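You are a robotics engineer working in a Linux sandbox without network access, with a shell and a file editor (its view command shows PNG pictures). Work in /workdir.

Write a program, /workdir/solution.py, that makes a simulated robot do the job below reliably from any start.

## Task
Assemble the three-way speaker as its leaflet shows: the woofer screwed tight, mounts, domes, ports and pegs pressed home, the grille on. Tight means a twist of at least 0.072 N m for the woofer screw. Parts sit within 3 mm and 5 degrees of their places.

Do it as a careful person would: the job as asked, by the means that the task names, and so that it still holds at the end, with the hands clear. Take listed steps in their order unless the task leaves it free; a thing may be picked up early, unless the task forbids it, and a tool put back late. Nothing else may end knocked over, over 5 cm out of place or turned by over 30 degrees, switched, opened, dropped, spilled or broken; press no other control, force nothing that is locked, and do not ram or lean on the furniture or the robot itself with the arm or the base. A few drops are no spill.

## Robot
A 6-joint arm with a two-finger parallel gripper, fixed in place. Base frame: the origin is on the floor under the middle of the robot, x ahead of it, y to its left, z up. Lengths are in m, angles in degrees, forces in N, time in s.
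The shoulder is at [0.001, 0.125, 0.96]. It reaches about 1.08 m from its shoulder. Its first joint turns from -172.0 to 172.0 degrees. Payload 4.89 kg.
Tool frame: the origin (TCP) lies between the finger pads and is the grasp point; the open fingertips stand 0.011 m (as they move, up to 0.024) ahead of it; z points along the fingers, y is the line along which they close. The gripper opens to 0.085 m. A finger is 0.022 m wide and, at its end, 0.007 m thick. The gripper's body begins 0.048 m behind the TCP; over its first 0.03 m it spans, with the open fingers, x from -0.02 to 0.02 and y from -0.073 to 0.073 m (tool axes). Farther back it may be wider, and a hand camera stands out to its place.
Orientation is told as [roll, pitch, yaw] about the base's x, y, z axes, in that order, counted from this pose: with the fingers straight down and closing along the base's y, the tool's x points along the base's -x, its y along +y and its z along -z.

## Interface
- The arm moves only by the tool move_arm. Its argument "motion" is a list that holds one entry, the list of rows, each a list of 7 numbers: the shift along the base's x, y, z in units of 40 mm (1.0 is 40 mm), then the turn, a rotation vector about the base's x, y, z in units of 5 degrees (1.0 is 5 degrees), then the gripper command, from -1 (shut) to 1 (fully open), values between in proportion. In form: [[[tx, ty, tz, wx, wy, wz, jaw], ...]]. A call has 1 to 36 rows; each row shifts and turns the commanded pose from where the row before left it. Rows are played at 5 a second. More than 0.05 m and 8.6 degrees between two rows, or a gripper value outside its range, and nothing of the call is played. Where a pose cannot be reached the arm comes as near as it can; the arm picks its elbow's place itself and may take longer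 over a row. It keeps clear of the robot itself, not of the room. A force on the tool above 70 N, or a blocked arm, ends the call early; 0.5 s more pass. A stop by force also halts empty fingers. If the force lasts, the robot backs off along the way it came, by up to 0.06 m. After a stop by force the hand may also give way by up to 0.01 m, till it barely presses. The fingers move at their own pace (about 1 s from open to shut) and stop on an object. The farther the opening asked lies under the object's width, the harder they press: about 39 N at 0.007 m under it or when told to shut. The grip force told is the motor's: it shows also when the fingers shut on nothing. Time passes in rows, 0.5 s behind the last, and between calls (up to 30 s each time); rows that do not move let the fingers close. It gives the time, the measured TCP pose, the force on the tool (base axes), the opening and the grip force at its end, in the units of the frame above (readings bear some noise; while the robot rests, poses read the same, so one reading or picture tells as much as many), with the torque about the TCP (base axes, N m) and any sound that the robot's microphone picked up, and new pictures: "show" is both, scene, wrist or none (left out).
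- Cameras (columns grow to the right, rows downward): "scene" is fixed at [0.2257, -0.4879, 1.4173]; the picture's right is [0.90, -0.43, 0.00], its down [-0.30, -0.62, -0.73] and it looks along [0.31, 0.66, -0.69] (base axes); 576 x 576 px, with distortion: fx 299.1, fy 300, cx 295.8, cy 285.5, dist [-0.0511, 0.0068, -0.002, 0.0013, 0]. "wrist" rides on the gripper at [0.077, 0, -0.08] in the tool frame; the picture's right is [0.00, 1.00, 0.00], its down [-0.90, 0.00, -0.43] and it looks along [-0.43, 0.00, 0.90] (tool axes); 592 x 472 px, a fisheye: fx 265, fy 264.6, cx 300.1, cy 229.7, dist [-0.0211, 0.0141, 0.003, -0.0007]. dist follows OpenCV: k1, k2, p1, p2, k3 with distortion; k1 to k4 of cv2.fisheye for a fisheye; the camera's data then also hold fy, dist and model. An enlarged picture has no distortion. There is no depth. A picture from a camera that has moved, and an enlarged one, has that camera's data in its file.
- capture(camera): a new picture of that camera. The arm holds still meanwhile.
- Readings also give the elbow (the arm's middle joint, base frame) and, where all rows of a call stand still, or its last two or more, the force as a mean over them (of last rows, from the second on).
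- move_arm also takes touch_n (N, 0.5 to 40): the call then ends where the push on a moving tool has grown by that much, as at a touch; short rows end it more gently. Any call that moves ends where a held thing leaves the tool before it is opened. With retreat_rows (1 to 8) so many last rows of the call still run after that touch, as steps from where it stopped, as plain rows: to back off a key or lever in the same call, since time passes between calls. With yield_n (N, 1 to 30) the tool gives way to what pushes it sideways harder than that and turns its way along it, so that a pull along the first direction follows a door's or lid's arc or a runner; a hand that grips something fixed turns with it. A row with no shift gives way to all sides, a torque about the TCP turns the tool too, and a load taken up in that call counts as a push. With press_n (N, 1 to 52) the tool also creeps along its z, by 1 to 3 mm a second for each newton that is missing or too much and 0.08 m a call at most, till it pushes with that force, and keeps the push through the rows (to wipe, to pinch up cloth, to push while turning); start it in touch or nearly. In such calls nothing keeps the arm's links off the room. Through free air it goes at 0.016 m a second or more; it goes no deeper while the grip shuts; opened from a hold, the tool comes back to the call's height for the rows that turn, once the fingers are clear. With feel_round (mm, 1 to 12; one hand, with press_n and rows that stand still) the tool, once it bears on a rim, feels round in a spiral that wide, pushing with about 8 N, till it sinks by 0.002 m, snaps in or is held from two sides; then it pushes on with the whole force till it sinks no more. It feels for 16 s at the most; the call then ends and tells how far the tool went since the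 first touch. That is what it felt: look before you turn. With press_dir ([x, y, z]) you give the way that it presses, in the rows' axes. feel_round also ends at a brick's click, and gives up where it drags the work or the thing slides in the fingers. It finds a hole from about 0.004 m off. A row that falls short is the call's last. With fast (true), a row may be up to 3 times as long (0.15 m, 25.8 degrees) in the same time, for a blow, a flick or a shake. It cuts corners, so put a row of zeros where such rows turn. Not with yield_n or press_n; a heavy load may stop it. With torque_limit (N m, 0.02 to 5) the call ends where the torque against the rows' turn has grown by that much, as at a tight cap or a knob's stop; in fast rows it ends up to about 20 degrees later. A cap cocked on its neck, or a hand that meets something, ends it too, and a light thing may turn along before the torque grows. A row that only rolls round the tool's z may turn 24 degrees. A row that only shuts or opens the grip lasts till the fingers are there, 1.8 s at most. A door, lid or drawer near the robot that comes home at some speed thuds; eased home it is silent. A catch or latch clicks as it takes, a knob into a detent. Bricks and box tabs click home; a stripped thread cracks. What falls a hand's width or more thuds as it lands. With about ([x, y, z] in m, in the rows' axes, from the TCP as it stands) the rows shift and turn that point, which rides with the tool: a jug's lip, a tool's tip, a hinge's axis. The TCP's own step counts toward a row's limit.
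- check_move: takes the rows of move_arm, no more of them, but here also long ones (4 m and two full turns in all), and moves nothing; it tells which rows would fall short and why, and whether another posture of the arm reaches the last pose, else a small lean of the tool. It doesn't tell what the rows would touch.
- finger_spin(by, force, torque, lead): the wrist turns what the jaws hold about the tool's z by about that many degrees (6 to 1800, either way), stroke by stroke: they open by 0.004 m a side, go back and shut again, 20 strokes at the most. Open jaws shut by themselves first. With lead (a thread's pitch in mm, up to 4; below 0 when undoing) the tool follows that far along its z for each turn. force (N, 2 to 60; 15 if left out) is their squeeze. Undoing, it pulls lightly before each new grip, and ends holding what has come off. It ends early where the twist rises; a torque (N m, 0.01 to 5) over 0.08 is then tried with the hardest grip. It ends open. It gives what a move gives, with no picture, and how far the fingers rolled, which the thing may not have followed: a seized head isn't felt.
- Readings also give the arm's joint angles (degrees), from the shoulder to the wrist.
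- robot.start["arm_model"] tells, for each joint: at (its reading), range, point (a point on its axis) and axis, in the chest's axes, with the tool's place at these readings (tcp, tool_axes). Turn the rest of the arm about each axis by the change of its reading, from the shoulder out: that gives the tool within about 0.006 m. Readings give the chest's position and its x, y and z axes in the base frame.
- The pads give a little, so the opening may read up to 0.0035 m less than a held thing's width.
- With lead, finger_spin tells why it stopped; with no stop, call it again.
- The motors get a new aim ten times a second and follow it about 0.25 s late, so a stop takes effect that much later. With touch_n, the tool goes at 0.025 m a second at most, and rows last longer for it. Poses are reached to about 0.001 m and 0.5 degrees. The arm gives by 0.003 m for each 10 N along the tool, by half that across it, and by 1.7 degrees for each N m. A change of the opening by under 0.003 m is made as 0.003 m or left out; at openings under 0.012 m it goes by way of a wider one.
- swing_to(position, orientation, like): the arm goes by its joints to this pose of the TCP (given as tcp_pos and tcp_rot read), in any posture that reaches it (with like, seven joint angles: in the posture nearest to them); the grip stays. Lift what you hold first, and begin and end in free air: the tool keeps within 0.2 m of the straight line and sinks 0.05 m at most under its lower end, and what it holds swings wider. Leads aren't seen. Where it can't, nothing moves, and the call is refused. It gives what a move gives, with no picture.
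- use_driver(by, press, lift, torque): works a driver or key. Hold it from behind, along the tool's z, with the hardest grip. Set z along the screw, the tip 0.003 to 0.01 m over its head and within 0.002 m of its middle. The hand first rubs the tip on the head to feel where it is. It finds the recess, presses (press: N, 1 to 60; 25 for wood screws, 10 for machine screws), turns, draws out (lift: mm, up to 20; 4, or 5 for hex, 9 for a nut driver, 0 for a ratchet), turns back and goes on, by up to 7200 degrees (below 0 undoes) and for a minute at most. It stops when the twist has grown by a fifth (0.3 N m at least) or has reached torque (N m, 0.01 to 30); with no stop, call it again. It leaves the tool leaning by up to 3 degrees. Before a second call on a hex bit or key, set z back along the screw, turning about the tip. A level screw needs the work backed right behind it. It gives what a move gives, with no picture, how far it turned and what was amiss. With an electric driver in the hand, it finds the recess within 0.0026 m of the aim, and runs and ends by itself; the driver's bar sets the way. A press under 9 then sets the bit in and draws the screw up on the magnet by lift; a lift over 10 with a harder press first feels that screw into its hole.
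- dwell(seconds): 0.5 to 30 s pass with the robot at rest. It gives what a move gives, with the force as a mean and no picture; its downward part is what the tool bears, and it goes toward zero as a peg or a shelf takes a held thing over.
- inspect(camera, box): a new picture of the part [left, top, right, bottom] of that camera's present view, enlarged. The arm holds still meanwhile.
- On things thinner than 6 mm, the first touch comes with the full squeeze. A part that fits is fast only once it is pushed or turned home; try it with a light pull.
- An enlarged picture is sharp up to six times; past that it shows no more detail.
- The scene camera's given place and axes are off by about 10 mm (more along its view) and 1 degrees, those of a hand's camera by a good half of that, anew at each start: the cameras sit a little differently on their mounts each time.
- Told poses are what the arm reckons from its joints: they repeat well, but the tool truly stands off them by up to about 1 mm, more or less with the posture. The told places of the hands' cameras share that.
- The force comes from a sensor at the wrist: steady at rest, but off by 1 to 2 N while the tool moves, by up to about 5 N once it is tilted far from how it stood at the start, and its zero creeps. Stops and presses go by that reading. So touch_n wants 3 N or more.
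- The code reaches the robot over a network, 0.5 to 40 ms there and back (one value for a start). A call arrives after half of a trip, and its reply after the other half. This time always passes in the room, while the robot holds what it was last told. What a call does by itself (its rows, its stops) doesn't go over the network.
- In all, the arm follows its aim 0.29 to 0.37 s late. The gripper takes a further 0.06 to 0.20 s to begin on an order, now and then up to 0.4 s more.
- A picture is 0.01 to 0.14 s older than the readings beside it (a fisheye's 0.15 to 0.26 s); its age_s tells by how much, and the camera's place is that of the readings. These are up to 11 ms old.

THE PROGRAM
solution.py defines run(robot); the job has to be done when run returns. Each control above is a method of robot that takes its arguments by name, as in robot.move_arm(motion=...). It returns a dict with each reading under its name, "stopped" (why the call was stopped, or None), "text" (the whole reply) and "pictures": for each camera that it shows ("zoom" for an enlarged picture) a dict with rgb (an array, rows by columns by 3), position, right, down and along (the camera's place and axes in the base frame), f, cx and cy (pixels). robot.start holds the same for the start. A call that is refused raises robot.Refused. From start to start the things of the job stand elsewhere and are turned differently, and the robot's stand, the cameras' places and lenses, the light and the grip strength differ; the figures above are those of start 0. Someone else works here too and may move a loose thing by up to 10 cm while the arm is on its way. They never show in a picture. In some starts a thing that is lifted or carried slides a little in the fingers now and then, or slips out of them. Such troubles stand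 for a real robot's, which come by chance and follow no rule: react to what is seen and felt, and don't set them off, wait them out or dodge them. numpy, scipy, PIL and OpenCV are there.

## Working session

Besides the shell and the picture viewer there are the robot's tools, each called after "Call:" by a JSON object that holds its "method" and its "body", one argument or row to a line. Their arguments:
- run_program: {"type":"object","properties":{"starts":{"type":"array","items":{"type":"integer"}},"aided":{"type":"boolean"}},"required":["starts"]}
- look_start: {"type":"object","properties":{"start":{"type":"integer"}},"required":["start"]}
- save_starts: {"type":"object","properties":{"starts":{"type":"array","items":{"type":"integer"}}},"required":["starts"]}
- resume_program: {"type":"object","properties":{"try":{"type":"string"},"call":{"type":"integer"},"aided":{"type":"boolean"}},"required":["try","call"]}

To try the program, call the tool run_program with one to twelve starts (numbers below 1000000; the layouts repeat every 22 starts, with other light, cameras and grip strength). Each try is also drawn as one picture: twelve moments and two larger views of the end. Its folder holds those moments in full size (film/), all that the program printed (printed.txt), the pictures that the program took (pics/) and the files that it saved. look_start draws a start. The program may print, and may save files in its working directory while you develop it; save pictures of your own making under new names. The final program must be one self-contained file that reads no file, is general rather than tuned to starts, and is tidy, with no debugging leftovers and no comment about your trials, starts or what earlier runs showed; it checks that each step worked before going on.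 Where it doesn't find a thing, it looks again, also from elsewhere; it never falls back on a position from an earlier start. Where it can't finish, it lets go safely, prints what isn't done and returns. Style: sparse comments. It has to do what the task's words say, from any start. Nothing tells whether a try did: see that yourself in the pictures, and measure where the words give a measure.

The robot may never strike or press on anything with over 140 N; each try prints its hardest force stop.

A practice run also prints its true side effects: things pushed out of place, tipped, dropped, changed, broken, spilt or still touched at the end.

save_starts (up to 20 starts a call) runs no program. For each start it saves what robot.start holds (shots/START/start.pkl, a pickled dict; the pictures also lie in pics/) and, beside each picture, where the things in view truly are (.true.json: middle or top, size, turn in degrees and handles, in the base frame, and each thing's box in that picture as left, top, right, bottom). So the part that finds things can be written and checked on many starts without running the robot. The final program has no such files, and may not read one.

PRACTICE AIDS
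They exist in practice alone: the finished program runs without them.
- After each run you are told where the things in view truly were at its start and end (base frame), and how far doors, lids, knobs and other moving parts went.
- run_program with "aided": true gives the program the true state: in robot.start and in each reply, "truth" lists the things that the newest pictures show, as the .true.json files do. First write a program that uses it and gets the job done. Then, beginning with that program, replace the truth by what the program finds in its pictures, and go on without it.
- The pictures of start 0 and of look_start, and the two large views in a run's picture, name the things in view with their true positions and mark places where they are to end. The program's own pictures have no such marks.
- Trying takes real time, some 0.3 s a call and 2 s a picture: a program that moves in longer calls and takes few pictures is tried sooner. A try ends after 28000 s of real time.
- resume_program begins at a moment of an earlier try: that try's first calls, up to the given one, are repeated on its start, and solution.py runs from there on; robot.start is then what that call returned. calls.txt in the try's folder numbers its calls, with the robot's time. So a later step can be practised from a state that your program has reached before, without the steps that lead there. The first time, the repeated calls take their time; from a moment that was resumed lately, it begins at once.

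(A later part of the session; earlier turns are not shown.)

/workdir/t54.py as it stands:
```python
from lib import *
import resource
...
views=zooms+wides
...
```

```bash
cd /workdir && cat src/a_base.py src/b_shapes.py src/c_vision.py
```

```text
"""Assembles the three-way speaker: woofer, screws, mounts, domes, ports, pegs and grille, in that order."""
import math
from contextlib import suppress
from dataclasses import dataclass, field
from functools import cache, cached_property, lru_cache
from itertools import product
from operator import itemgetter

import cv2
import numpy as np
from scipy import ndimage
from scipy.cluster.vq import kmeans2
from scipy.optimize import least_squares
from scipy.spatial.transform import Rotation

UP = np.array([0.0, 0.0, 1.0])
FINGERS_DOWN = np.diag([-1.0, 1.0, -1.0])
MAX_OPENING = 0.085
DEGREE = math.pi / 180
second = itemgetter(1)
inverse = np.linalg.inv


class Trouble(Exception):
    """A step that did not work out and may be tried again."""


# ---------------------------------------------------------------- geometry

def vec(*values):
    return np.array(values, float)


def dot(a, b):
    return np.einsum("...i,...i->...", a, b)


def norm(v):
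    return np.sqrt(dot(v, v))


def unit(v):
    return v / np.maximum(norm(v), 1e-12)[..., None]


def level(v):
    return v * vec(1, 1, 0)


def ramp(value, zero, one):
    return np.clip((value - zero) / (one - zero), 0, 1)


def turn(rotvec):
    return Rotation.from_rotvec(rotvec).as_matrix()


def rotvec_of(matrix):
    return Rotation.from_matrix(matrix).as_rotvec()


def heading(angle):
    return np.stack([np.cos(angle), np.sin(angle), np.zeros_like(angle)], -1)


def azimuth(v):
    return np.arctan2(v[..., 1], v[..., 0])


def wrap(angle, period=2 * math.pi):
    return (angle + period / 2) % period - period / 2


def angle_between(a, b):
    return np.arccos(np.clip(dot(unit(a), unit(b)), -1, 1))


def align(a, b):
    """The smallest rotation that takes direction a to direction b."""
    return turn(unit(np.cross(a, b)) * angle_between(a, b)[..., None])


def pose(rotation=np.eye(3), position=np.zeros(3)):
    T = np.zeros(np.broadcast_shapes(np.shape(rotation)[:-2], np.shape(position)[:-1]) + (4, 4))
    T[..., :3, :3], T[..., :3, 3], T[..., 3, 3] = rotation, position, 1
    return T


def spun(angle, position=np.zeros(3)):
    return pose(turn(np.multiply.outer(angle, UP)), position)


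def apply(T, points):
    """Points moved by one pose, or by each of many poses."""
    points = np.asarray(points, float)
    offset = T[..., None, :3, 3] if T.ndim > 2 and points.ndim > 1 else T[..., :3, 3]
    return points @ np.swapaxes(T[..., :3, :3], -1, -2) + offset


def shifted(T, offset):
    return pose(T[..., :3, :3], T[..., :3, 3] + offset)


def swivelled(T, rotation, pivot):
    return pose(rotation, pivot) @ shifted(T, -pivot)


def axes(z, x):
    """The rotation with this z axis and an x axis as near to the given one as can be."""
    z = unit(z)
    x = unit(x - z * dot(x, z)[..., None])
    return np.stack(np.broadcast_arrays(x, np.cross(z, x), z), -1)


def between(A, B, shares):
    rotation = turn(np.multiply.outer(shares, rotvec_of(B[:3, :3] @ A[:3, :3].T))) @ A[:3, :3]
    return pose(rotation, A[:3, 3] + np.multiply.outer(shares, B[:3, 3] - A[:3, 3]))


def gap(A, B):
    cosine = ((A[..., :3, :3] * B[..., :3, :3]).sum((-1, -2)) - 1) / 2
    return norm(B[..., :3, 3] - A[..., :3, 3]), np.arccos(np.clip(cosine, -1, 1))


def lookup(image, uv, border=0.0):
    """Bilinear samples of an image at pixel positions of any shape."""
    flat = np.clip(uv.reshape(-1, 2), -9, 9999).astype(np.float32)
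    count = len(flat)
    flat = np.concatenate([flat, np.zeros((256 - count % 256, 2), np.float32)]).reshape(-1, 256, 2)
    values = cv2.remap(image, flat, None, cv2.INTER_LINEAR, borderValue=(border,) * 4)
    return values.reshape(-1, *image.shape[2:])[:count].reshape(uv.shape[:-1] + image.shape[2:])


# ---------------------------------------------------------------- shapes (drawn in mm, used in m)

CORNERS = [(1, 1), (-1, 1), (-1, -1), (1, -1)]


def circle(x, y, z, radius, count=None, span=(0, 2 * math.pi)):
    count = count or int(np.clip(radius * 2.2, 14, 56))
    angles = span[0] + (np.arange(count) + 0.5) / count * (span[1] - span[0])
    return (vec(x, y, z) + radius * heading(angles)) / 1000, heading(angles + math.pi / 2)


def stroke(a, b, count):
    shares = (np.arange(count)[:, None] + 0.5) / count
    return (a + shares * (b - a)) / 1000, np.tile(unit(b - a), (count, 1))


def rectangle(x, y, z, half_x, half_y, pitch=10, rounding=0):
    centres = [vec(x + sx * (half_x - rounding), y + sy * (half_y - rounding), z) for sx, sy in CORNERS]
    curves = []
    for k, (a, b) in enumerate(zip(centres, centres[1:] + centres[:1])):
        start, end = k * math.pi / 2, (k + 1) * math.pi / 2
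        out = rounding * heading(end)
        curves.append(stroke(a + out, b + out, max(2, int(math.dist(a, b) / pitch))))
        if rounding:
            curves.append(circle(*a, rounding, 6, (start, end)))
    return curves


def joined(curves):
    return tuple(np.vstack(part) for part in zip(*curves))


class Section:
    """The signed distance from a polygon with holes."""
    RIM = 4

    def __init__(self, outline, holes=(), cell=0.05):
        self.low, self.high, self.cell = outline.min(0) - self.RIM, outline.max(0) + self.RIM, cell
        solid = np.zeros(((self.high - self.low) / cell).astype(int)[::-1] + 2, np.uint8)
        for polygon, value in [(outline, 1)] + [(hole, 0) for hole in holes]:
            cv2.fillPoly(solid, [np.round((polygon - self.low) / cell).astype(np.int32)], value)
        outer, inner = (cv2.distanceTransform(mask, cv2.DIST_L2, 5) for mask in (1 - solid, solid))
        self.field = (outer - np.maximum(inner - 1, 0)) * np.float32(cell / 1000)

    def distance(self, spots):
        held = np.clip(spots * 1000, self.low, self.high)
        beyond = norm(spots - held / 1000)
        near = lookup(self.field, (held - self.low) / self.cell)
        return np.where(beyond > 1e-9, np.hypot(near, beyond) * 0.3 + (near + beyond) * 0.7, near)


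class Shape:
    middle, radius, symmetry = np.zeros(3), 0.0, 0

    def distance(self, points):
        raise NotImplementedError

    def unhidden(self, points, eye):
        rays = unit(eye - points)
        nearest = dot(self.middle - points, rays)
        first = np.maximum(nearest - self.radius, 0)
        steps = first[:, None] + np.maximum(nearest + self.radius - first, 0)[:, None] * np.linspace(0, 1, 40) ** 1.5
        return self.distance(points[:, None] + steps[..., None] * rays[:, None]).min(1) > -0.00015

    @cached_property
    def skin(self):
        """Points spread over the surface."""
        pitch = min(self.radius / 7, 0.007)
        span = np.arange(-self.radius, self.radius, pitch)
        points = self.middle + np.stack(np.meshgrid(span, span, span), -1).reshape(-1, 3)
        points = points[np.abs(self.distance(points) - 0.1 * pitch) < 0.6 * pitch]
        for _ in range(3):
            slope = np.stack([self.distance(points + e) - self.distance(points - e) for e in np.eye(3) * 3e-4], -1)
            points = points - unit(slope) * self.distance(points)[:, None]
        return points[np.abs(self.distance(points)) < 3e-4]


class Lathe(Shape):
    """A turned part, z up as it is fitted. The profile runs (radius, height) up the outside, down the inside."""

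    def __init__(self, *profile):
        self.profile = np.array(profile, float)
        self.width, self.height = self.profile.max(0) * (0.002, 0.001)
        self.middle, self.radius = UP * self.height / 2, math.hypot(self.width, self.height) / 2
        self.section = Section(np.where(self.profile[:, :1] > 0, self.profile, self.profile - (9, 0)))

    def distance(self, points):
        return self.section.distance(np.stack([norm(points[..., :2]), points[..., 2]], -1))

    def outline(self, eye):
        curves, pitch = [], self.radius * 1000 / 22
        out, bearing = norm(eye[:2]) * 1000 + 1e-6, azimuth(eye)
        for before, here, after in zip(np.roll(self.profile, 1, 0), self.profile, np.roll(self.profile, -1, 0)):
            if here[0] == 0:
                continue
            entry, leave = unit(here - before), unit(after - here)
            if entry[0] * leave[1] - entry[1] * leave[0] > 0.6:
                curves.append(circle(0, 0, here[1], here[0], int(np.clip(5 * here[0] / pitch, 14, 72))))
            if leave[1] > 0.1:
                cosine = (here[0] + leave[0] / leave[1] * (eye[2] * 1000 - here[1])) / out
                for side in (1, -1) if abs(cosine) < 1 else ():
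                    way = heading(bearing + side * math.acos(cosine))
                    count = int(math.dist(here, after) / pitch) + 1
                    curves.append(stroke(way * here[0] + UP * here[1], way * after[0] + UP * after[1], count))
        points, tangents = joined(curves)
        keep = self.unhidden(points, eye)
        return points[keep], tangents[keep]

    def lying(self):
        """The pose in which it lies on its side, its top toward +x."""
        solid = np.vstack([self.profile, self.profile * (-1, 1)]) / 1000
        rises = np.arange(-30, 30, 0.2) * DEGREE
        drops = ((self.middle[2] - solid[:, 1]) * np.sin(rises)[:, None] + solid[:, 0] * np.cos(rises)[:, None]).max(1)
        rotation = turn(vec(0, math.pi / 2 - rises[drops.argmin()], 0))
        return pose(rotation, UP * drops.min() - rotation @ self.middle)


class Board(Shape):
    """A plate with round holes and slots, its origin in the middle of its underside."""

    def __init__(self, size, holes=(), slots=(), rounding=0, symmetry=2):
        length, width, height = size
        self.width, self.height, self.symmetry = width / 1000, height / 1000, symmetry
        self.middle, self.radius, self.half = UP * self.height / 2, norm(vec(*size)) / 2000, vec(length, width) / 2000

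        def drawn(pitch, count):
            return ([joined(rectangle(0, 0, height, length / 2, width / 2, pitch, rounding))]
                    + [circle(x, y, height, radius, count) for x, y, radius in holes]
                    + [joined(rectangle(x, y, height, *half, pitch)) for x, y, *half in slots])

        self.curves = joined(drawn(length / 28, None))
        polygons = [points[:, :2] * 1000 for points, _ in drawn(0.4, 90)]
        self.section = Section(cv2.convexHull(polygons[0].astype(np.float32))[:, 0], polygons[1:], 0.2)

    def distance(self, points):
        across, along = self.section.distance(points[..., :2]), np.abs(points[..., 2] - self.middle[2]) - self.middle[2]
        return np.hypot(np.maximum(across, 0), np.maximum(along, 0)) + np.minimum(np.maximum(across, along), 0)

    def outline(self, eye):
        points, tangents = self.curves
        if self.height > 0.03:
            return points, tangents
        seen = self.unhidden(level(points), eye)
        return np.vstack([points, level(points)[seen]]), np.vstack([tangents, tangents[seen]])


class Woofer(Shape):
    middle, radius, width, height, symmetry = UP * 0.035, 0.065, 0.093, 0.066, 4
    SEAT, FACE = 0.0435, 0.0475
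    HOLES = np.array([(0.037 * sx, 0.037 * sy, 0.0475) for sx, sy in CORNERS])

    def __init__(self):
        self.body = Lathe((0, 0), (30, 0), (30, 20), (37, 43.5), (30, 43.5), (10, 38), (10, 57), (8.7, 61.5), (5, 65),
                          (0, 66))
        self.frame = Board((94, 94, 4), [(37 * sx, 37 * sy, 2.75) for sx, sy in CORNERS] + [(0, 0, 30.2)], rounding=11)

    def distance(self, points):
        return np.minimum(self.frame.distance(points - UP * self.SEAT), self.body.distance(points))

    def outline(self, eye):
        points, tangents = self.frame.outline(eye - UP * self.SEAT)
        keep = self.unhidden(points + UP * self.SEAT, eye) & ((points[:, 2] > 0) | (norm(points) > 0.04))
        return points[keep] + UP * self.SEAT, tangents[keep]


class Group(Shape):
    """Shapes that move as one, each with its pose in the frame of the first."""

    def __init__(self, members):
        self.members, self.middle, self.radius = members, members[0][0].middle, members[0][0].radius

    def outline(self, eye):
        outlines = [(shape.outline(apply(inverse(T), eye)), T) for shape, T in self.members]
        return joined((apply(T, points), tangents @ T[:3, :3].T) for (points, tangents), T in outlines)


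# ---------------------------------------------------------------- pictures and outline fitting

def told_camera(picture):
    return pose(axes(vec(*picture["along"]), vec(*picture["right"])), picture["position"])


def chroma(rgb):
    red, green, blue = cv2.split(np.log(cv2.GaussianBlur(rgb.astype(np.float32), (0, 0), 0.8) + 8))
    return green - red, green - blue


def mat_tint(pictures):
    """The chroma that the green mat has in one camera's pictures."""
    a, b = (np.concatenate([c.ravel() for c in part]) for part in zip(*(chroma(p["rgb"]) for p in pictures)))
    green = (a + b > 0.24) & (a > 0.09) & (b > 0.04)
    return (float(np.median(a[green])), float(np.median(b[green]))) if green.mean() > 0.01 else (0.19, 0.16)


@dataclass
class Lens:
    """How the hand camera differs from what is told of it."""
    tint: tuple
    correction: np.ndarray = field(default_factory=pose)
    gain: float = 1.0


class View:
    """A picture, the pose of its camera, and the part of it that is not hidden."""

    def __init__(self, picture, lens):
        self.rgb, self.lens = np.asarray(picture["rgb"]), lens
        self.told = told_camera(picture)
        self.focal = vec(picture["f"], picture.get("fy", picture["f"]))
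        self.centre = vec(picture["cx"], picture["cy"]) - 0.5
        self.fisheye = picture["dist"] if picture.get("model") == "fisheye" else None
        self.clear = np.pad(np.ones(np.array(self.rgb.shape[:2]) - 6, np.uint8), 3)
        if self.fisheye is not None:
            rows, columns = np.indices(self.clear.shape)
            self.clear[np.hypot(columns - self.centre[0], rows - self.centre[1]) > 1.06 * self.focal[0]] = 0
        self.colours = {}

    @property
    def camera(self):
        return self.told @ self.lens.correction

    @property
    def eye(self):
        return self.camera[:3, 3]

    def project(self, points, lens=None):
        lens = lens or self.lens
        local = apply(inverse(self.told @ lens.correction), points)
        xy = local[..., :2] / np.maximum(local[..., 2:], 1e-4)
        if self.fisheye is not None:
            radius = np.maximum(norm(xy), 1e-9)
            theta = np.arctan(radius)
            xy = xy * (theta / radius * np.polyval([*self.fisheye[::-1], 1], theta ** 2))[..., None]
        return np.clip(xy * self.focal * lens.gain + self.centre, -5000, 5000)

    def sees(self, points):
        return lookup(self.clear, self.project(points)) > 0

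    def pixel_size(self, point):
        local = apply(inverse(self.camera), point)
        return (max(local[2], 1e-3) if self.fisheye is None else norm(local)) / self.focal[0]

    def cover(self, image, points, value):
        cv2.fillConvexPoly(image, cv2.convexHull(np.round(self.project(points)).astype(np.int32)), value)

    def colour(self, material):
        """How much each pixel looks like this material, from 0 to 255."""
        if (material, self.lens.tint) not in self.colours:
            a, b = (channel - offset for channel, offset in zip(chroma(self.rgb), self.lens.tint))
            mat = ramp(np.hypot(a, b), 0.1, 0.06)
            grey = ramp(a, -0.04, -0.11) * ramp(a, -0.33, -0.27) * ramp(b, 0.05, -0.02)
            glare = ramp(self.rgb[..., 0].astype(np.float32), 235, 248)
            daylight = (self.rgb[..., 1] * mat).sum() / mat.sum() if mat.mean() > 0.02 else 125
            shares = {"mat": mat, "grey": grey, "black": grey * ramp(self.rgb[..., 1] / daylight, 1.0, 0.8),
                      "steel": np.maximum(grey, 0.5 * (1 - mat)), "brass": ramp(b, 0.25, 0.6),
                      "walnut": ramp(a, -0.3, -0.44) * ramp(b, 0.3, 0.2),
                      "wood": np.maximum(ramp(a, -0.2, -0.28) * ramp(b, 0.03, 0.1), glare * ramp(b, 0.06, 0.14))}
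            self.colours[material, self.lens.tint] = (255 * shares[material]).astype(np.uint8)
        return self.colours[material, self.lens.tint]

    def shows(self, material, points):
        return lookup(self.colour(material) * self.clear, self.project(points)) / np.float32(255)

    @lru_cache(maxsize=12)
    def slope(self, blur):
        """Derivatives along the columns and rows of brightness and two colour differences."""
        rgb = cv2.GaussianBlur(self.rgb.astype(np.float32), (0, 0), blur)
        light = rgb.mean(2)
        scale = 260 / (light + 40)
        tones = np.dstack([130 * np.log(light + 40), (rgb[..., 0] - rgb[..., 1]) * scale,
                           (rgb[..., 2] - rgb[..., 1]) * scale * 0.6])
        return [(cv2.Scharr(tones, -1, *order, scale=blur) / 2).astype(np.int16) for order in ((1, 0), (0, 1))]


class Edges:
    """The picture's edges along the normals of a model's outline."""

    def __init__(self, view, shape, T, reach, occluders=()):
        points, tangents = shape.outline(apply(inverse(T), view.eye))
        points, tangents = apply(T, points), tangents @ T[:3, :3].T
        keep = view.sees(points)
        for other in occluders:
            keep[keep] = other.unhidden(points[keep], view.eye)
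        self.view, self.points = view, points[keep]
        self.uv = view.project(self.points)
        self.normals = unit(view.project(self.points + 1e-4 * tangents[keep]) - self.uv)[:, ::-1] * vec(1, -1)
        self.step = 0.5 if reach < 12 else 1.0
        half = int(reach / self.step) + 2
        self.offsets = np.arange(-half, half + 1) * self.step
        spots = self.uv[:, None] + self.offsets[:, None] * self.normals[:, None]
        dx, dy = (lookup(d, spots) / 16 for d in view.slope(0.8 if reach < 12 else 1.2))
        nx, ny = self.normals[:, 0, None, None], self.normals[:, 1, None, None]
        self.strength = norm(dx * nx + dy * ny)
        peak = self.strength >= ndimage.maximum_filter1d(self.strength, 5, axis=1)
        peak[:, [0, -1]] = False
        clean = np.maximum(self.strength - norm(dy * nx - dx * ny) - 1, 0) * peak * lookup(view.clear, spots)
        within = int(max(1.5, 0.0008 / view.pixel_size(T[:3, 3])) / self.step)
        shadow = ndimage.minimum_filter1d(lookup(view.colour("mat"), spots), 2 * within + 1, axis=1) / 255
        self.weight = clean / (clean + 4) * (1 - 0.85 * shadow)

    def rates(self, twists, pivot):
        """Pixels along the normals for a unit of each twist."""
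        moves = twists[:, None, :3] + np.cross(twists[:, None, 3:], self.points - pivot)
        return dot(self.view.project(self.points + 1e-3 * moves) - self.uv, self.normals).T * 1e3

    def agreement(self, shifts, width):
        table = ndimage.gaussian_filter1d(self.weight, width / self.step, axis=1, mode="constant")
        table = np.minimum(table * 2.5 * width / self.step,
                           ndimage.maximum_filter1d(self.weight, int(4 * width / self.step) | 1, axis=1))
        table[:, [0, -1]] = 0
        index = np.clip((shifts - self.offsets[0]) / self.step + 0.5, 0, len(self.offsets) - 1).astype(int)
        return np.take_along_axis(table, index, 1).sum(0)

    def nearest(self, width):
        """For each outline point, the offset of the likeliest edge and its weight."""
        score = self.weight * np.exp(-0.5 * (self.offsets / width) ** 2)
        best, rows = score[:, 1:-1].argmax(1) + 1, np.arange(len(score))
        a, b, c = (self.strength[rows, best + k] for k in (-1, 0, 1))
        fraction = np.clip(0.5 * (a - c) / np.minimum(a - 2 * b + c, -1e-6), -0.5, 0.5)
        return self.offsets[best] + fraction * self.step, self.weight[rows, best]


def freedoms(slides=(), turns=()):
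    """Twists, each scaled to its expected size: slides in metres, turns in radians."""
    return np.array([np.r_[s, 0, 0, 0] for s in slides] + [np.r_[0, 0, 0, t] for t in turns], float)


def on_plane(slide, spin, rise, turns=()):
    return freedoms(np.diag([slide, slide, rise]), [UP * spin, *turns])


def twisted(T, twist, pivot):
    return shifted(swivelled(T, turn(twist[3:]), pivot), twist[:3])


def fit(shape, T, views, twists, occluders=(), pivot=None):
    """The pose near T at which the shape's outline lies on the pictures' edges, and the share that does."""
    pivot = apply(T, shape.middle) if pivot is None else pivot
    extent = norm(norm(twists[:, :3]) + shape.radius * norm(twists[:, 3:]))
    pixel = min((view.pixel_size(pivot) for view in views), default=1.0)
    random = np.random.default_rng(0)
    state = np.zeros(len(twists))

    def survey(reach):
        now = twisted(T, state @ twists, pivot)
        found = [Edges(view, shape, now, reach, occluders) for view in views]
        found = [edges for edges in found if len(edges.points)]
        return found, [edges.rates(twists, pivot + state @ twists[:, :3]) for edges in found]

    spread = 1.0
    while spread * extent / pixel > 1.2:
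        found, rates = survey(min(2.5 * spread * extent / pixel + 2, 150))
        if not found:
            return T, 0.0
        guesses, scatter = np.zeros((1, len(twists))), spread
        for _ in range(3):
            guesses = np.repeat(guesses, 1200 // len(guesses), 0)
            guesses = guesses + scatter * random.normal(size=guesses.shape)
            width = max(0.16 * scatter * extent / pixel, 0.8)
            score = sum(edges.agreement(rate @ guesses.T, width) for edges, rate in zip(found, rates))
            score = score - 0.004 * score.max() * ((state + guesses) ** 2).sum(1)
            guesses, scatter = guesses[np.argsort(-score)[:20]], scatter * 0.4
        state += guesses[0]
        spread *= 0.2
    for width in (2.0, 1.5, 1.2, 1.0):
        found, rates = survey(4)
        if not found:
            return T, 0.0
        offsets, weights = (np.concatenate(x) for x in zip(*(edges.nearest(width) for edges in found)))
        rate, change = np.vstack(rates), np.zeros(len(twists))
        for _ in range(4):
            trust = weights / (1 + ((offsets - rate @ change) / (0.6 * width)) ** 2)
            change = np.linalg.solve(rate.T @ (rate * trust[:, None]) + 4 * np.eye(len(twists)),
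                                     rate.T @ (trust * offsets) - 4 * state)
        state += change
    hits = (weights > 0.2) & (np.abs(offsets - rate @ change) < max(1.2, 0.00025 / pixel))
    return twisted(T, state @ twists, pivot), hits.sum() / max(len(hits), 40)


def calibrate(views, shape, T, doubt, height=None):
    """Corrects the views' lens from a level shape that they show from several sides; gives the shape's pose."""
    matches, lens = [], views[0].lens
    for view in views:
        if view.sees(apply(T, shape.curves[0])).mean() > 0.35:
            seen, quality = fit(shape, T, [view], freedoms(np.eye(3) * doubt, np.eye(3) * 0.012))
            if quality > 0.55:
                edges = Edges(view, shape, seen, 4)
                offsets, weights = edges.nearest(1.0)
                matches.append((view, apply(inverse(seen), edges.points), edges.uv + offsets[:, None] * edges.normals,
                                edges.normals * (weights * (np.abs(offsets) < 1.5))[:, None]))
    if len(matches) < 6:
        raise Trouble("the cabinet was not seen from enough sides")

    def unpack(x):
        return Lens(lens.tint, pose(turn(x[3:6]), x[:3]), 1 + x[6]), twisted(T, np.r_[x[7:10], 0, 0, x[10]], T[:3, 3])

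    def errors(x):
        guess, place = unpack(x)
        return np.concatenate([dot(view.project(apply(place, points), guess) - uv, normals)
                               for view, points, uv, normals in matches]
                              + [x[3:7] * 100, [] if height is None else np.full(400, (place[2, 3] - height) * 1000)])

    rough = least_squares(errors, np.zeros(11), x_scale=0.001).x
    best, T = unpack(least_squares(errors, rough, x_scale=0.001, loss="soft_l1", f_scale=0.3).x)
    lens.correction, lens.gain = best.correction, best.gain
    return T
```

```bash
cd /workdir && cat build.py; cat t54.py; cat t33.py; cat src/d_kit.py src/e_arm.py
```

```text
import glob,sys,re
text=''.join(open(f).read() for f in sorted(glob.glob('/workdir/src/[a-w]_*.py')))
if 'final' in sys.argv:
    text=''.join(l for l in text.splitlines(True) if not l.lstrip().startswith('DEBUG'))
    assert 'DEBUG' not in text
else:
    text=text.replace("\nUP = ","\nimport sys; sys.path.insert(0,'/workdir'); from dbg import DEBUG\nUP = ",1)
    for a in sys.argv[1:]: text+=open(a).read()
open('/workdir/solution.py','w').write(text); compile(text,'solution.py','exec')
from lib import *
import resource
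run=sys.argv[1]; start=pickle.load(open(f'runs/{run}/start.pkl','rb')); kin=Kinematics(start)
lens=Lens(mat_tint([start['pictures']['wrist']])); V=load_pics(run,0,float(sys.argv[2]),lens); rss('load')
wides=[v for v in V if v.fisheye is not None]; zooms=[v for v in V if v.fisheye is None]; wides=wides[-len(zooms):]
print(len(wides),len(zooms),zooms[0].rgb.shape)
lens.tint=mat_tint([{'rgb':v.rgb} for v in wides])
T=find_cabinet([wides[0]]); rss('find')
T=calibrate(zooms[:6]+wides[:6],CABINET.shape,T,0.012); rss('cal1')
views=zooms+wides
bench=Bench(Thing(CABINET,calibrate(views,CABINET.shape,T,0.003)),kin.base,wides); rss('cal2'); print(bench.depth,bench.voxels.shape)
bench.detect([GRILLE,*BLOCKS],views); rss('det1')
bench.detect(PARTS,views); rss('det2')
bench.carve(views); rss('carve')
P=Planner(kin,bench)
for k in PARTS: grasps(k); grasps(k,True)
rss('grasps')
import lib
from lib import *
DEBUG.g=vars(lib)
verbose='-v' in sys.argv
for s in [int(a) for a in sys.argv[1:] if a!='-v']:
    b,kin=load_bench(s); P=Planner(kin,b); t0=time.time(); out=[]; rows=0
    for t in b.things:
        if t.kind in PARTS:
            if not b.perched(t): t.T[2,3]=b.top+min(t.kind.rests,key=lambda r:abs(r[2,2]-t.T[2,2]))[2,3]
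            else: t.T[2,3]+=max(b.top-t.skin[:,2].min(),0)
    here=pose(FINGERS_DOWN,b.cabinet.centre-.15*unit(level(b.cabinet.centre))+UP*.25)
    def go(B,opening,thing=None,G=None):
        global here,rows
        load=None if thing is None else apply(inverse(G),thing.kind.shape.skin[::len(thing.kind.shape.skin)//300+1])
        args=(here,B,opening,[thing] if thing else (),load,G[2,:3] if thing and thing.kind.shape.symmetry else None)
        try: rows+=len(P.route(*args))
        except Trouble:
            out.append(f'NOROUTE {kind.name} {"carry" if thing else "empty"} {kin.solve(here)[0]/DEGREE//1} {kin.solve(B)[0]/DEGREE//1} ends {P.gaps(np.array([here,B]),kin.solve(np.array([here,B]))[0],*args[2:5],cap=.035)}')
        here=B
    for kind in PARTS:
        seated=[]
        for seat in np.array(kind.seats)/1000:
            for rep in range(3):
                opts=[]
                for t in b.loose(kind):
                    plan=P.direct(t,seat,here)
                    opts.append(((plan[1] if plan else 20 if P.picks(t,here) else 40)-200*(t.centre[2]-b.top),t))
                if rep==0: _,t0_=min(opts,key=lambda e:e[0])
                t=t0_
                plan,direct=P.course(t,seat,here,0.6 if rep==0 else 9)
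                if not plan: out.append(f'FAIL {kind.name} picks {len(P.picks(t,here,True))} at {t.centre.round(3)}'); t.T=b.cabinet.T@pose(position=seat); break
                if verbose or (plan[1]>4.8 if direct else plan[0][1]>2.5): out.append(f'{kind.name} {"" if direct else "RELAY"} '+DEBUG.plan(plan))
                (g,_,start),_,end=plan; t.T=start
                go(shifted(start@g.G,HOVER*way_out(start@g.G)),g.opening)
                go(shifted(end@g.G,UP*((b.cabinet.T[2,3]+seat[2]+kind.travel-end[2,3]+.018) if direct else .03)),g.width,t,g.G)
                t.T=end
                if direct: break
            t.seat=seat; t.T=b.cabinet.T@pose(position=seat+UP*(.0045 if kind is SCREW else 0)); seated.append(t)
            here=shifted(here,UP*.02)
            if kind.straddle:
                try:
                    T=P.bearing(t.T@pose(position=UP*kind.straddle[0])@symmetries(kind.shape),kind.straddle[1],here,[t]); go(shifted(T,UP*.025),kind.straddle[1])
                    lean=angle_between(T[:3,2],-UP)/DEGREE
                    if lean>25: out.append(f'press {kind.name} lean {lean:.0f}')
                except Trouble: out.append(f'FAIL press {kind.name}')
        if kind is SCREW:
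            w=[]
            for t in seated:
                try:
                    T,sweep=P.stroke(t,apply(b.cabinet.T,t.seat+UP*.016),.016); go(shifted(T,UP*.025),.016); w.append(f'{angle_between(T[:3,2],-UP)/DEGREE:.0f}/{sweep/DEGREE:.0f}')
                except Trouble: w.append('FAIL')
            if any(x[0]!='0' for x in w): out.append('strokes '+' '.join(w))
    print(f'== {s}: rows {rows} cpu {time.time()-t0:.0f}',*out,sep='\n   ',flush=True)


# ---------------------------------------------------------------- the kit

@dataclass(eq=False)
class Kind:
    name: str
    shape: Shape
    colour: str
    count: int = 1
    seats: list = ()            # where it ends up, in mm in the cabinet's frame
    travel: float = 0.0         # from the mouth of its hole to its seat
    entry: float = 0.0          # how deep in its hole it stands by itself
    release: tuple = ()         # how far above its seat it may be let go, best first
    grips: tuple = ()           # (height along its axis, width there)
    straddle: tuple = ()        # (height, opening) at which the fingertips bear on it
    spare_grips: tuple = ()     # these serve only to move it

    @cached_property
    def rests(self):
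        """The poses in which it can rest on a level surface; the first is how it is laid out."""
        if not isinstance(self.shape, Lathe):
            return [pose()]
        lying, inverted = self.shape.lying(), pose(FINGERS_DOWN, UP * self.shape.height)
        return [lying, pose(), inverted] if self.shape.height > self.shape.width else [pose(), lying, inverted]


def cup(body, flange, bore, height):
    return Lathe((0, 0), (body - 1, 0), (body, 1), (body, height - 6), (flange, height - 6), (flange, height),
                 (bore, height), (bore, 3), (0, 3))


def dome(body, flange, recess, height):
    return Lathe((0, 0), (body - 1, 0), (body, 1), (body, height - 8), (flange, height - 8), (flange, height - 1),
                 (flange - 1, height), (recess, height), (recess - 1.5, height - 1.5), (0, height - 1.5))


def block(length, pitch, radius):
    return Board((length, 37, 20), [(pitch * (k - 1.5), 0, radius) for k in range(4)])


PEG_HOLES = [(126 * sx, 66 * sy) for sx, sy in CORNERS]
SCREW_HOLES = [(-62 + 37 * sx, 37 * sy) for sx, sy in CORNERS]
PORT_HOLES = [(68, 49), (68, -49)]
CABINET_HOLES = ([(x, y, 4.1) for x, y in PEG_HOLES] + [(x, y, 2.5) for x, y in SCREW_HOLES]
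                 + [(x, y, 13.1) for x, y in PORT_HOLES] + [(-62, 0, 38.2), (24, 0, 26.1), (100, 0, 18.1)])

CABINET = Kind("cabinet", Board((280, 160, 76), CABINET_HOLES, symmetry=1), "wood")
BLOCKS = [Kind("peg block", block(172, 42, 4.4), "wood"), Kind("screw block", block(141, 34, 2.8), "wood")]
WOOFER = Kind("woofer", Woofer(), "grey", 1, [(-62, 0, 32.5)], 0.0435, 0.041, (0.0,), [(0.056, 0.02)])
SCREW = Kind("screw", Lathe((0, 0), (1.8, 0), (2.4, 0.6), (2.4, 16), (4.5, 16), (4.5, 18.9), (3.3, 20.1), (0, 20.1)),
             "steel", 4, [(x, y, 64) for x, y in SCREW_HOLES], 0.016, 0.004, (0.0085, 0.0105), [(0.0172, 0.009)], (),
             [(0.004, 0.0048)])
MOUNTS = [Kind("midrange mount", cup(26, 30, 23, 40), "black", 1, [(24, 0, 42)], 0.034, 0.012, (0.003, 0.012),
               [(0.038, 0.06)], (0.040, 0.042)),
          Kind("tweeter mount", cup(18, 22, 15, 30), "black", 1, [(100, 0, 52)], 0.024, 0.01, (0.003, 0.012),
               [(0.028, 0.044)], (0.030, 0.028))]
DOMES = [Kind("midrange dome", dome(22.5, 28, 17, 34), "grey", 1, [(24, 0, 56)], 0.026, 0.01, (0.003, 0.012),
              [(0.031, 0.056)], (0.034, 0.037)),
         Kind("tweeter dome", dome(14.5, 20, 12, 24), "grey", 1, [(100, 0, 66)], 0.016, 0.006, (0.003, 0.008),
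              [(0.021, 0.04)], (0.024, 0.025))]
PORT = Kind("port", Lathe((10, 0), (12, 0), (13, 1), (13, 45), (17.5, 45), (17.5, 53), (10, 53)), "grey", 2,
            [(x, y, 31) for x, y in PORT_HOLES], 0.045, 0.015, (0.003, 0.012, 0.022), [(0.049, 0.035)], (0.053, 0.02),
            [(0.012, 0.026), (0.028, 0.026)])
PEG = Kind("peg", Lathe((0, 0), (3.1, 0), (3.9, 0.8), (3.9, 10), (6.9, 10), (6.9, 40), (2.9, 40), (2.9, 48), (1.2, 51),
                        (0, 51)),
           "brass", 4, [(x, y, 66) for x, y in PEG_HOLES], 0.010, 0.0023, (0.003,), [(0.026, 0.0138), (0.034, 0.0138)],
           (0.040, 0.02), [(0.017, 0.0138), (0.004, 0.0078), (0.045, 0.0058)])
GRILLE = Kind("grille", Board((280, 160, 10), [(x, y, 3.3) for x, y in PEG_HOLES],
                              [(0, 29.3 * k, 112, 10.3) for k in range(-2, 3)]),
              "walnut", 1, [(0, 0, 106)], 0.011, 0.0085, (0.0,), [(0.006, 0.038)], (0.010, 0.022))
PARTS = [WOOFER, SCREW, *MOUNTS, *DOMES, PORT, PEG, GRILLE]


@dataclass(eq=False)
class Thing:
    kind: Kind
    T: np.ndarray
    seat: np.ndarray = None     # its seat in the cabinet's frame, once it is in its hole
    views: list = field(default_factory=list)

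    @property
    def centre(self):
        return apply(self.T, self.kind.shape.middle)

    @property
    def skin(self):
        return apply(self.T, self.kind.shape.skin)

    @property
    def lying(self):
        return abs(self.T[2, 2]) < 0.7

    def distance(self, points):
        return self.kind.shape.distance(apply(inverse(self.T), points))

    def unhidden(self, points, eye):
        ray = unit(eye - points)
        keep = norm(np.cross(self.centre - points, ray)) > self.kind.shape.radius
        if not keep.all():
            keep[~keep] = self.kind.shape.unhidden(apply(inverse(self.T), points[~keep]), apply(inverse(self.T), eye))
        return keep


# ---------------------------------------------------------------- the robot's own shape

CAMERA_MOUNT = pose(axes(vec(-0.4305, 0, 0.9026), vec(0, 1, 0)), vec(0.077, 0, -0.08))
PAD_WIDTH = 0.022


def fingertip(opening):
    """How far the fingertips stand ahead of the TCP."""
    return np.interp(opening, [0, 0.012, 0.02, 0.04, 0.06, 0.085], [0.0241, 0.0244, 0.0242, 0.0225, 0.0189, 0.0111])


@cache
def hand_balls(opening):
    """Centres and radii, in the tool's frame, of balls that fill the fingers and the hand."""
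    half, tip = opening * 500, fingertip(opening) * 1000
    pad = [(x, y, 0, 0) for x in (-11, -5.5, 0, 5.5, 11) for y in (0, 7.2)]
    pad += [(x, y, -z, 0) for x in (-11, 11) for y in (0, 7.2) for z in (5, 10, 16, 24)]
    pad += [(x, 3.6, -z, 3.6) for x in (-7.4, 0, 7.4) for z in (3.6, 9, 15, 22, 30)]
    carrier = [(x, y, -z, 0) for x in (-7, 0, 7) for y, z in ((12, 5.5), (13.7, 9), (13.7, 14), (13.7, 20), (13.7, 27))]
    joint = [(x, y, -z, 8) for x in (-5.5, 5.5) for y, z in ((7, 33), (14.5, 42), (24, 50))]
    finger = np.array(pad + carrier + joint) + (0, half, tip, 0)
    links = [np.linspace((x, half + 7, tip - 46, 9), (x, 13, -78, 9), 3) for x in (-12, 12)]
    links.append(np.linspace((0, half + 24, tip - 54, 14), (0, max(54, 44 + half / 2.2), -82, 14), 3))
    side = np.vstack([finger, *links])
    palm = [(0, y, z, 23) for y in (-22, 0, 22) for z in (-68, -88)]
    body = [(0, 0, -z, 42) for z in (118, 145, 172, 200)] + [(79, 0, -96, 23), (52, 0, -106, 12), (-35, 0, -97, 25)]
    balls = np.vstack([side, side * (1, -1, 1, 1), palm, body]) / 1000
    return balls[:, :3], balls[:, 3]


def hide_hand(view, opening):
    tool = view.told @ inverse(CAMERA_MOUNT)
    points, radii = hand_balls(round(opening, 4))
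    cube = np.array(list(product((-1, 1), repeat=3)))
    boxes = apply(tool, points)[:, None] + (0.85 * radii[:, None, None] + 0.0015) * cube @ tool[:3, :3].T
    in_pad = radii < 0.004
    for side in (1, -1):
        view.cover(view.clear, boxes[(radii == 0) & (points[:, 1] * side > 0)].reshape(-1, 3), 0)
        view.cover(view.clear, boxes[~in_pad & (radii < 0.015) & (points[:, 1] * side > 0)
                                     & (points[:, 2] > -0.1)].reshape(-1, 3), 0)
    view.cover(view.clear, apply(tool, cube * (0.022, 0.075, 0.03) + (0, 0, -0.076)), 0)


class Kinematics:
    LIMITS = np.array([[-168, 168], [-93, 110], [14, 158], [-62, 268], [15, 165], [-171, 171]]) * DEGREE
    BALL_RADII = np.repeat([0.052, 0.05, 0.05, 0.052, 0.06], [2, 3, 3, 6, 1])

    def __init__(self, start):
        model = start["arm_model"]
        points, spindles = np.array(model["point"]), np.array(model["axis"])
        across = unit(spindles[1])
        self.base = points[0] + np.array(start["chest position"])
        self.upper = norm(np.cross(points[3] - points[1], across))
        self.fore = norm(np.cross(points[4] - points[3], across))
        self.offset = (points[5] - points[0]) @ across
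        self.link = abs((points[6] - points[5]) @ spindles[5])
        self.hand = abs((np.array(model["tcp"]) - points[5]) @ spindles[6])
        self.refused = []

    def solve(self, T):
        """Joint angles for tool poses, and which of the poses can be reached."""
        x, z = T[..., :3, 0], T[..., :3, 2]
        wrist = T[..., :3, 3] - self.hand * z - self.base
        radius = np.maximum(norm(wrist[..., :2]), self.offset)
        q1 = wrap(azimuth(wrist) - np.arcsin(self.offset / radius))
        out, across = heading(q1), heading(q1 + math.pi / 2)
        link = unit(np.cross(z, across))
        a, h = dot(wrist - self.link * link, out), (wrist - self.link * link)[..., 2]
        bend = np.clip((a * a + h * h - self.upper ** 2 - self.fore ** 2) / (2 * self.upper * self.fore), -1, 1)
        q3 = np.arccos(bend)
        q2 = np.arctan2(a, h) - np.arctan2(self.fore * np.sin(q3), self.upper + self.fore * bend)
        q4 = q2 + q3 + np.arctan2(link[..., 2], dot(link, out))
        q6 = np.arctan2(dot(np.cross(x, link), z), -dot(link, x))
        joints = np.stack([q1, q2, q3, q4, angle_between(z, across), q6], -1)
        within = ((joints > self.LIMITS[:, 0]) & (joints < self.LIMITS[:, 1])).all(-1)
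        folded = joints[..., 4] > (142 + 18 * np.sin(q6 - 62 * DEGREE) ** 2) * DEGREE
        for posture in self.refused:
            within &= np.abs(joints - posture).max(-1) > 7 * DEGREE
        return joints, within & ~folded & (radius > 0.3)

    def chain(self, joints):
        q1, q2, q3, q4, q5, q6 = np.moveaxis(joints[..., None], -2, 0)
        out, across = heading(q1[..., 0]), heading(q1[..., 0] + math.pi / 2)
        upper, fore, link = (out * np.sin(a) + UP * np.cos(a) for a in (q2, q2 + q3, q2 + q3 - q4 + math.pi / 2))
        z = np.cross(across, link) * np.sin(q5) + across * np.cos(q5)
        elbow = self.base + self.upper * upper
        inner = elbow + self.fore * fore
        middle = inner + self.offset * across
        outer = middle + self.link * link
        x = -link * np.cos(q6) - np.cross(z, link) * np.sin(q6)
        return pose(axes(z, x), outer + self.hand * z), (elbow, inner, middle, outer), (across, link, z)

    def forward(self, joints):
        return self.chain(joints)[0]

    def path(self, stops):
        """Tool poses, one for each row, that lead by the joints through these poses or as near as can be."""
        joints, path = self.solve(np.array(stops))[0], []
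        joints[1:-1] = np.clip(joints[1:-1], *self.LIMITS.T)
        for a, b in zip(joints, joints[1:]):
            fine = self.forward(np.linspace(a, b, 25))
            shift, angle = gap(fine[:-1], fine[1:])
            effort = np.r_[0, np.cumsum(np.maximum(shift / 0.046, angle / (8 * DEGREE)))]
            if effort[-1] > 0.01:
                marks = np.linspace(0, effort[-1], math.ceil(effort[-1]) + 1)
                shares = np.interp(marks, effort, np.linspace(0, 1, 25))
                path += list(self.forward(a + np.r_[shares[1:], 1][:, None] * (b - a)))
        return np.array(path + [stops[-1]])

    def balls(self, joints):
        """Centres of balls that fill the wrist and the forearm."""
        _, (elbow, inner, middle, outer), (across, link, z) = self.chain(joints)
        centres = [outer - 0.015 * z, outer + 0.03 * z, middle - 0.015 * link, middle + 0.02 * link,
                   middle + 0.055 * link, inner - 0.015 * across, inner + 0.03 * across, inner + 0.08 * across]
        return np.stack(centres + [inner + (elbow - inner) * k / 7 for k in range(1, 8)], -2)
```

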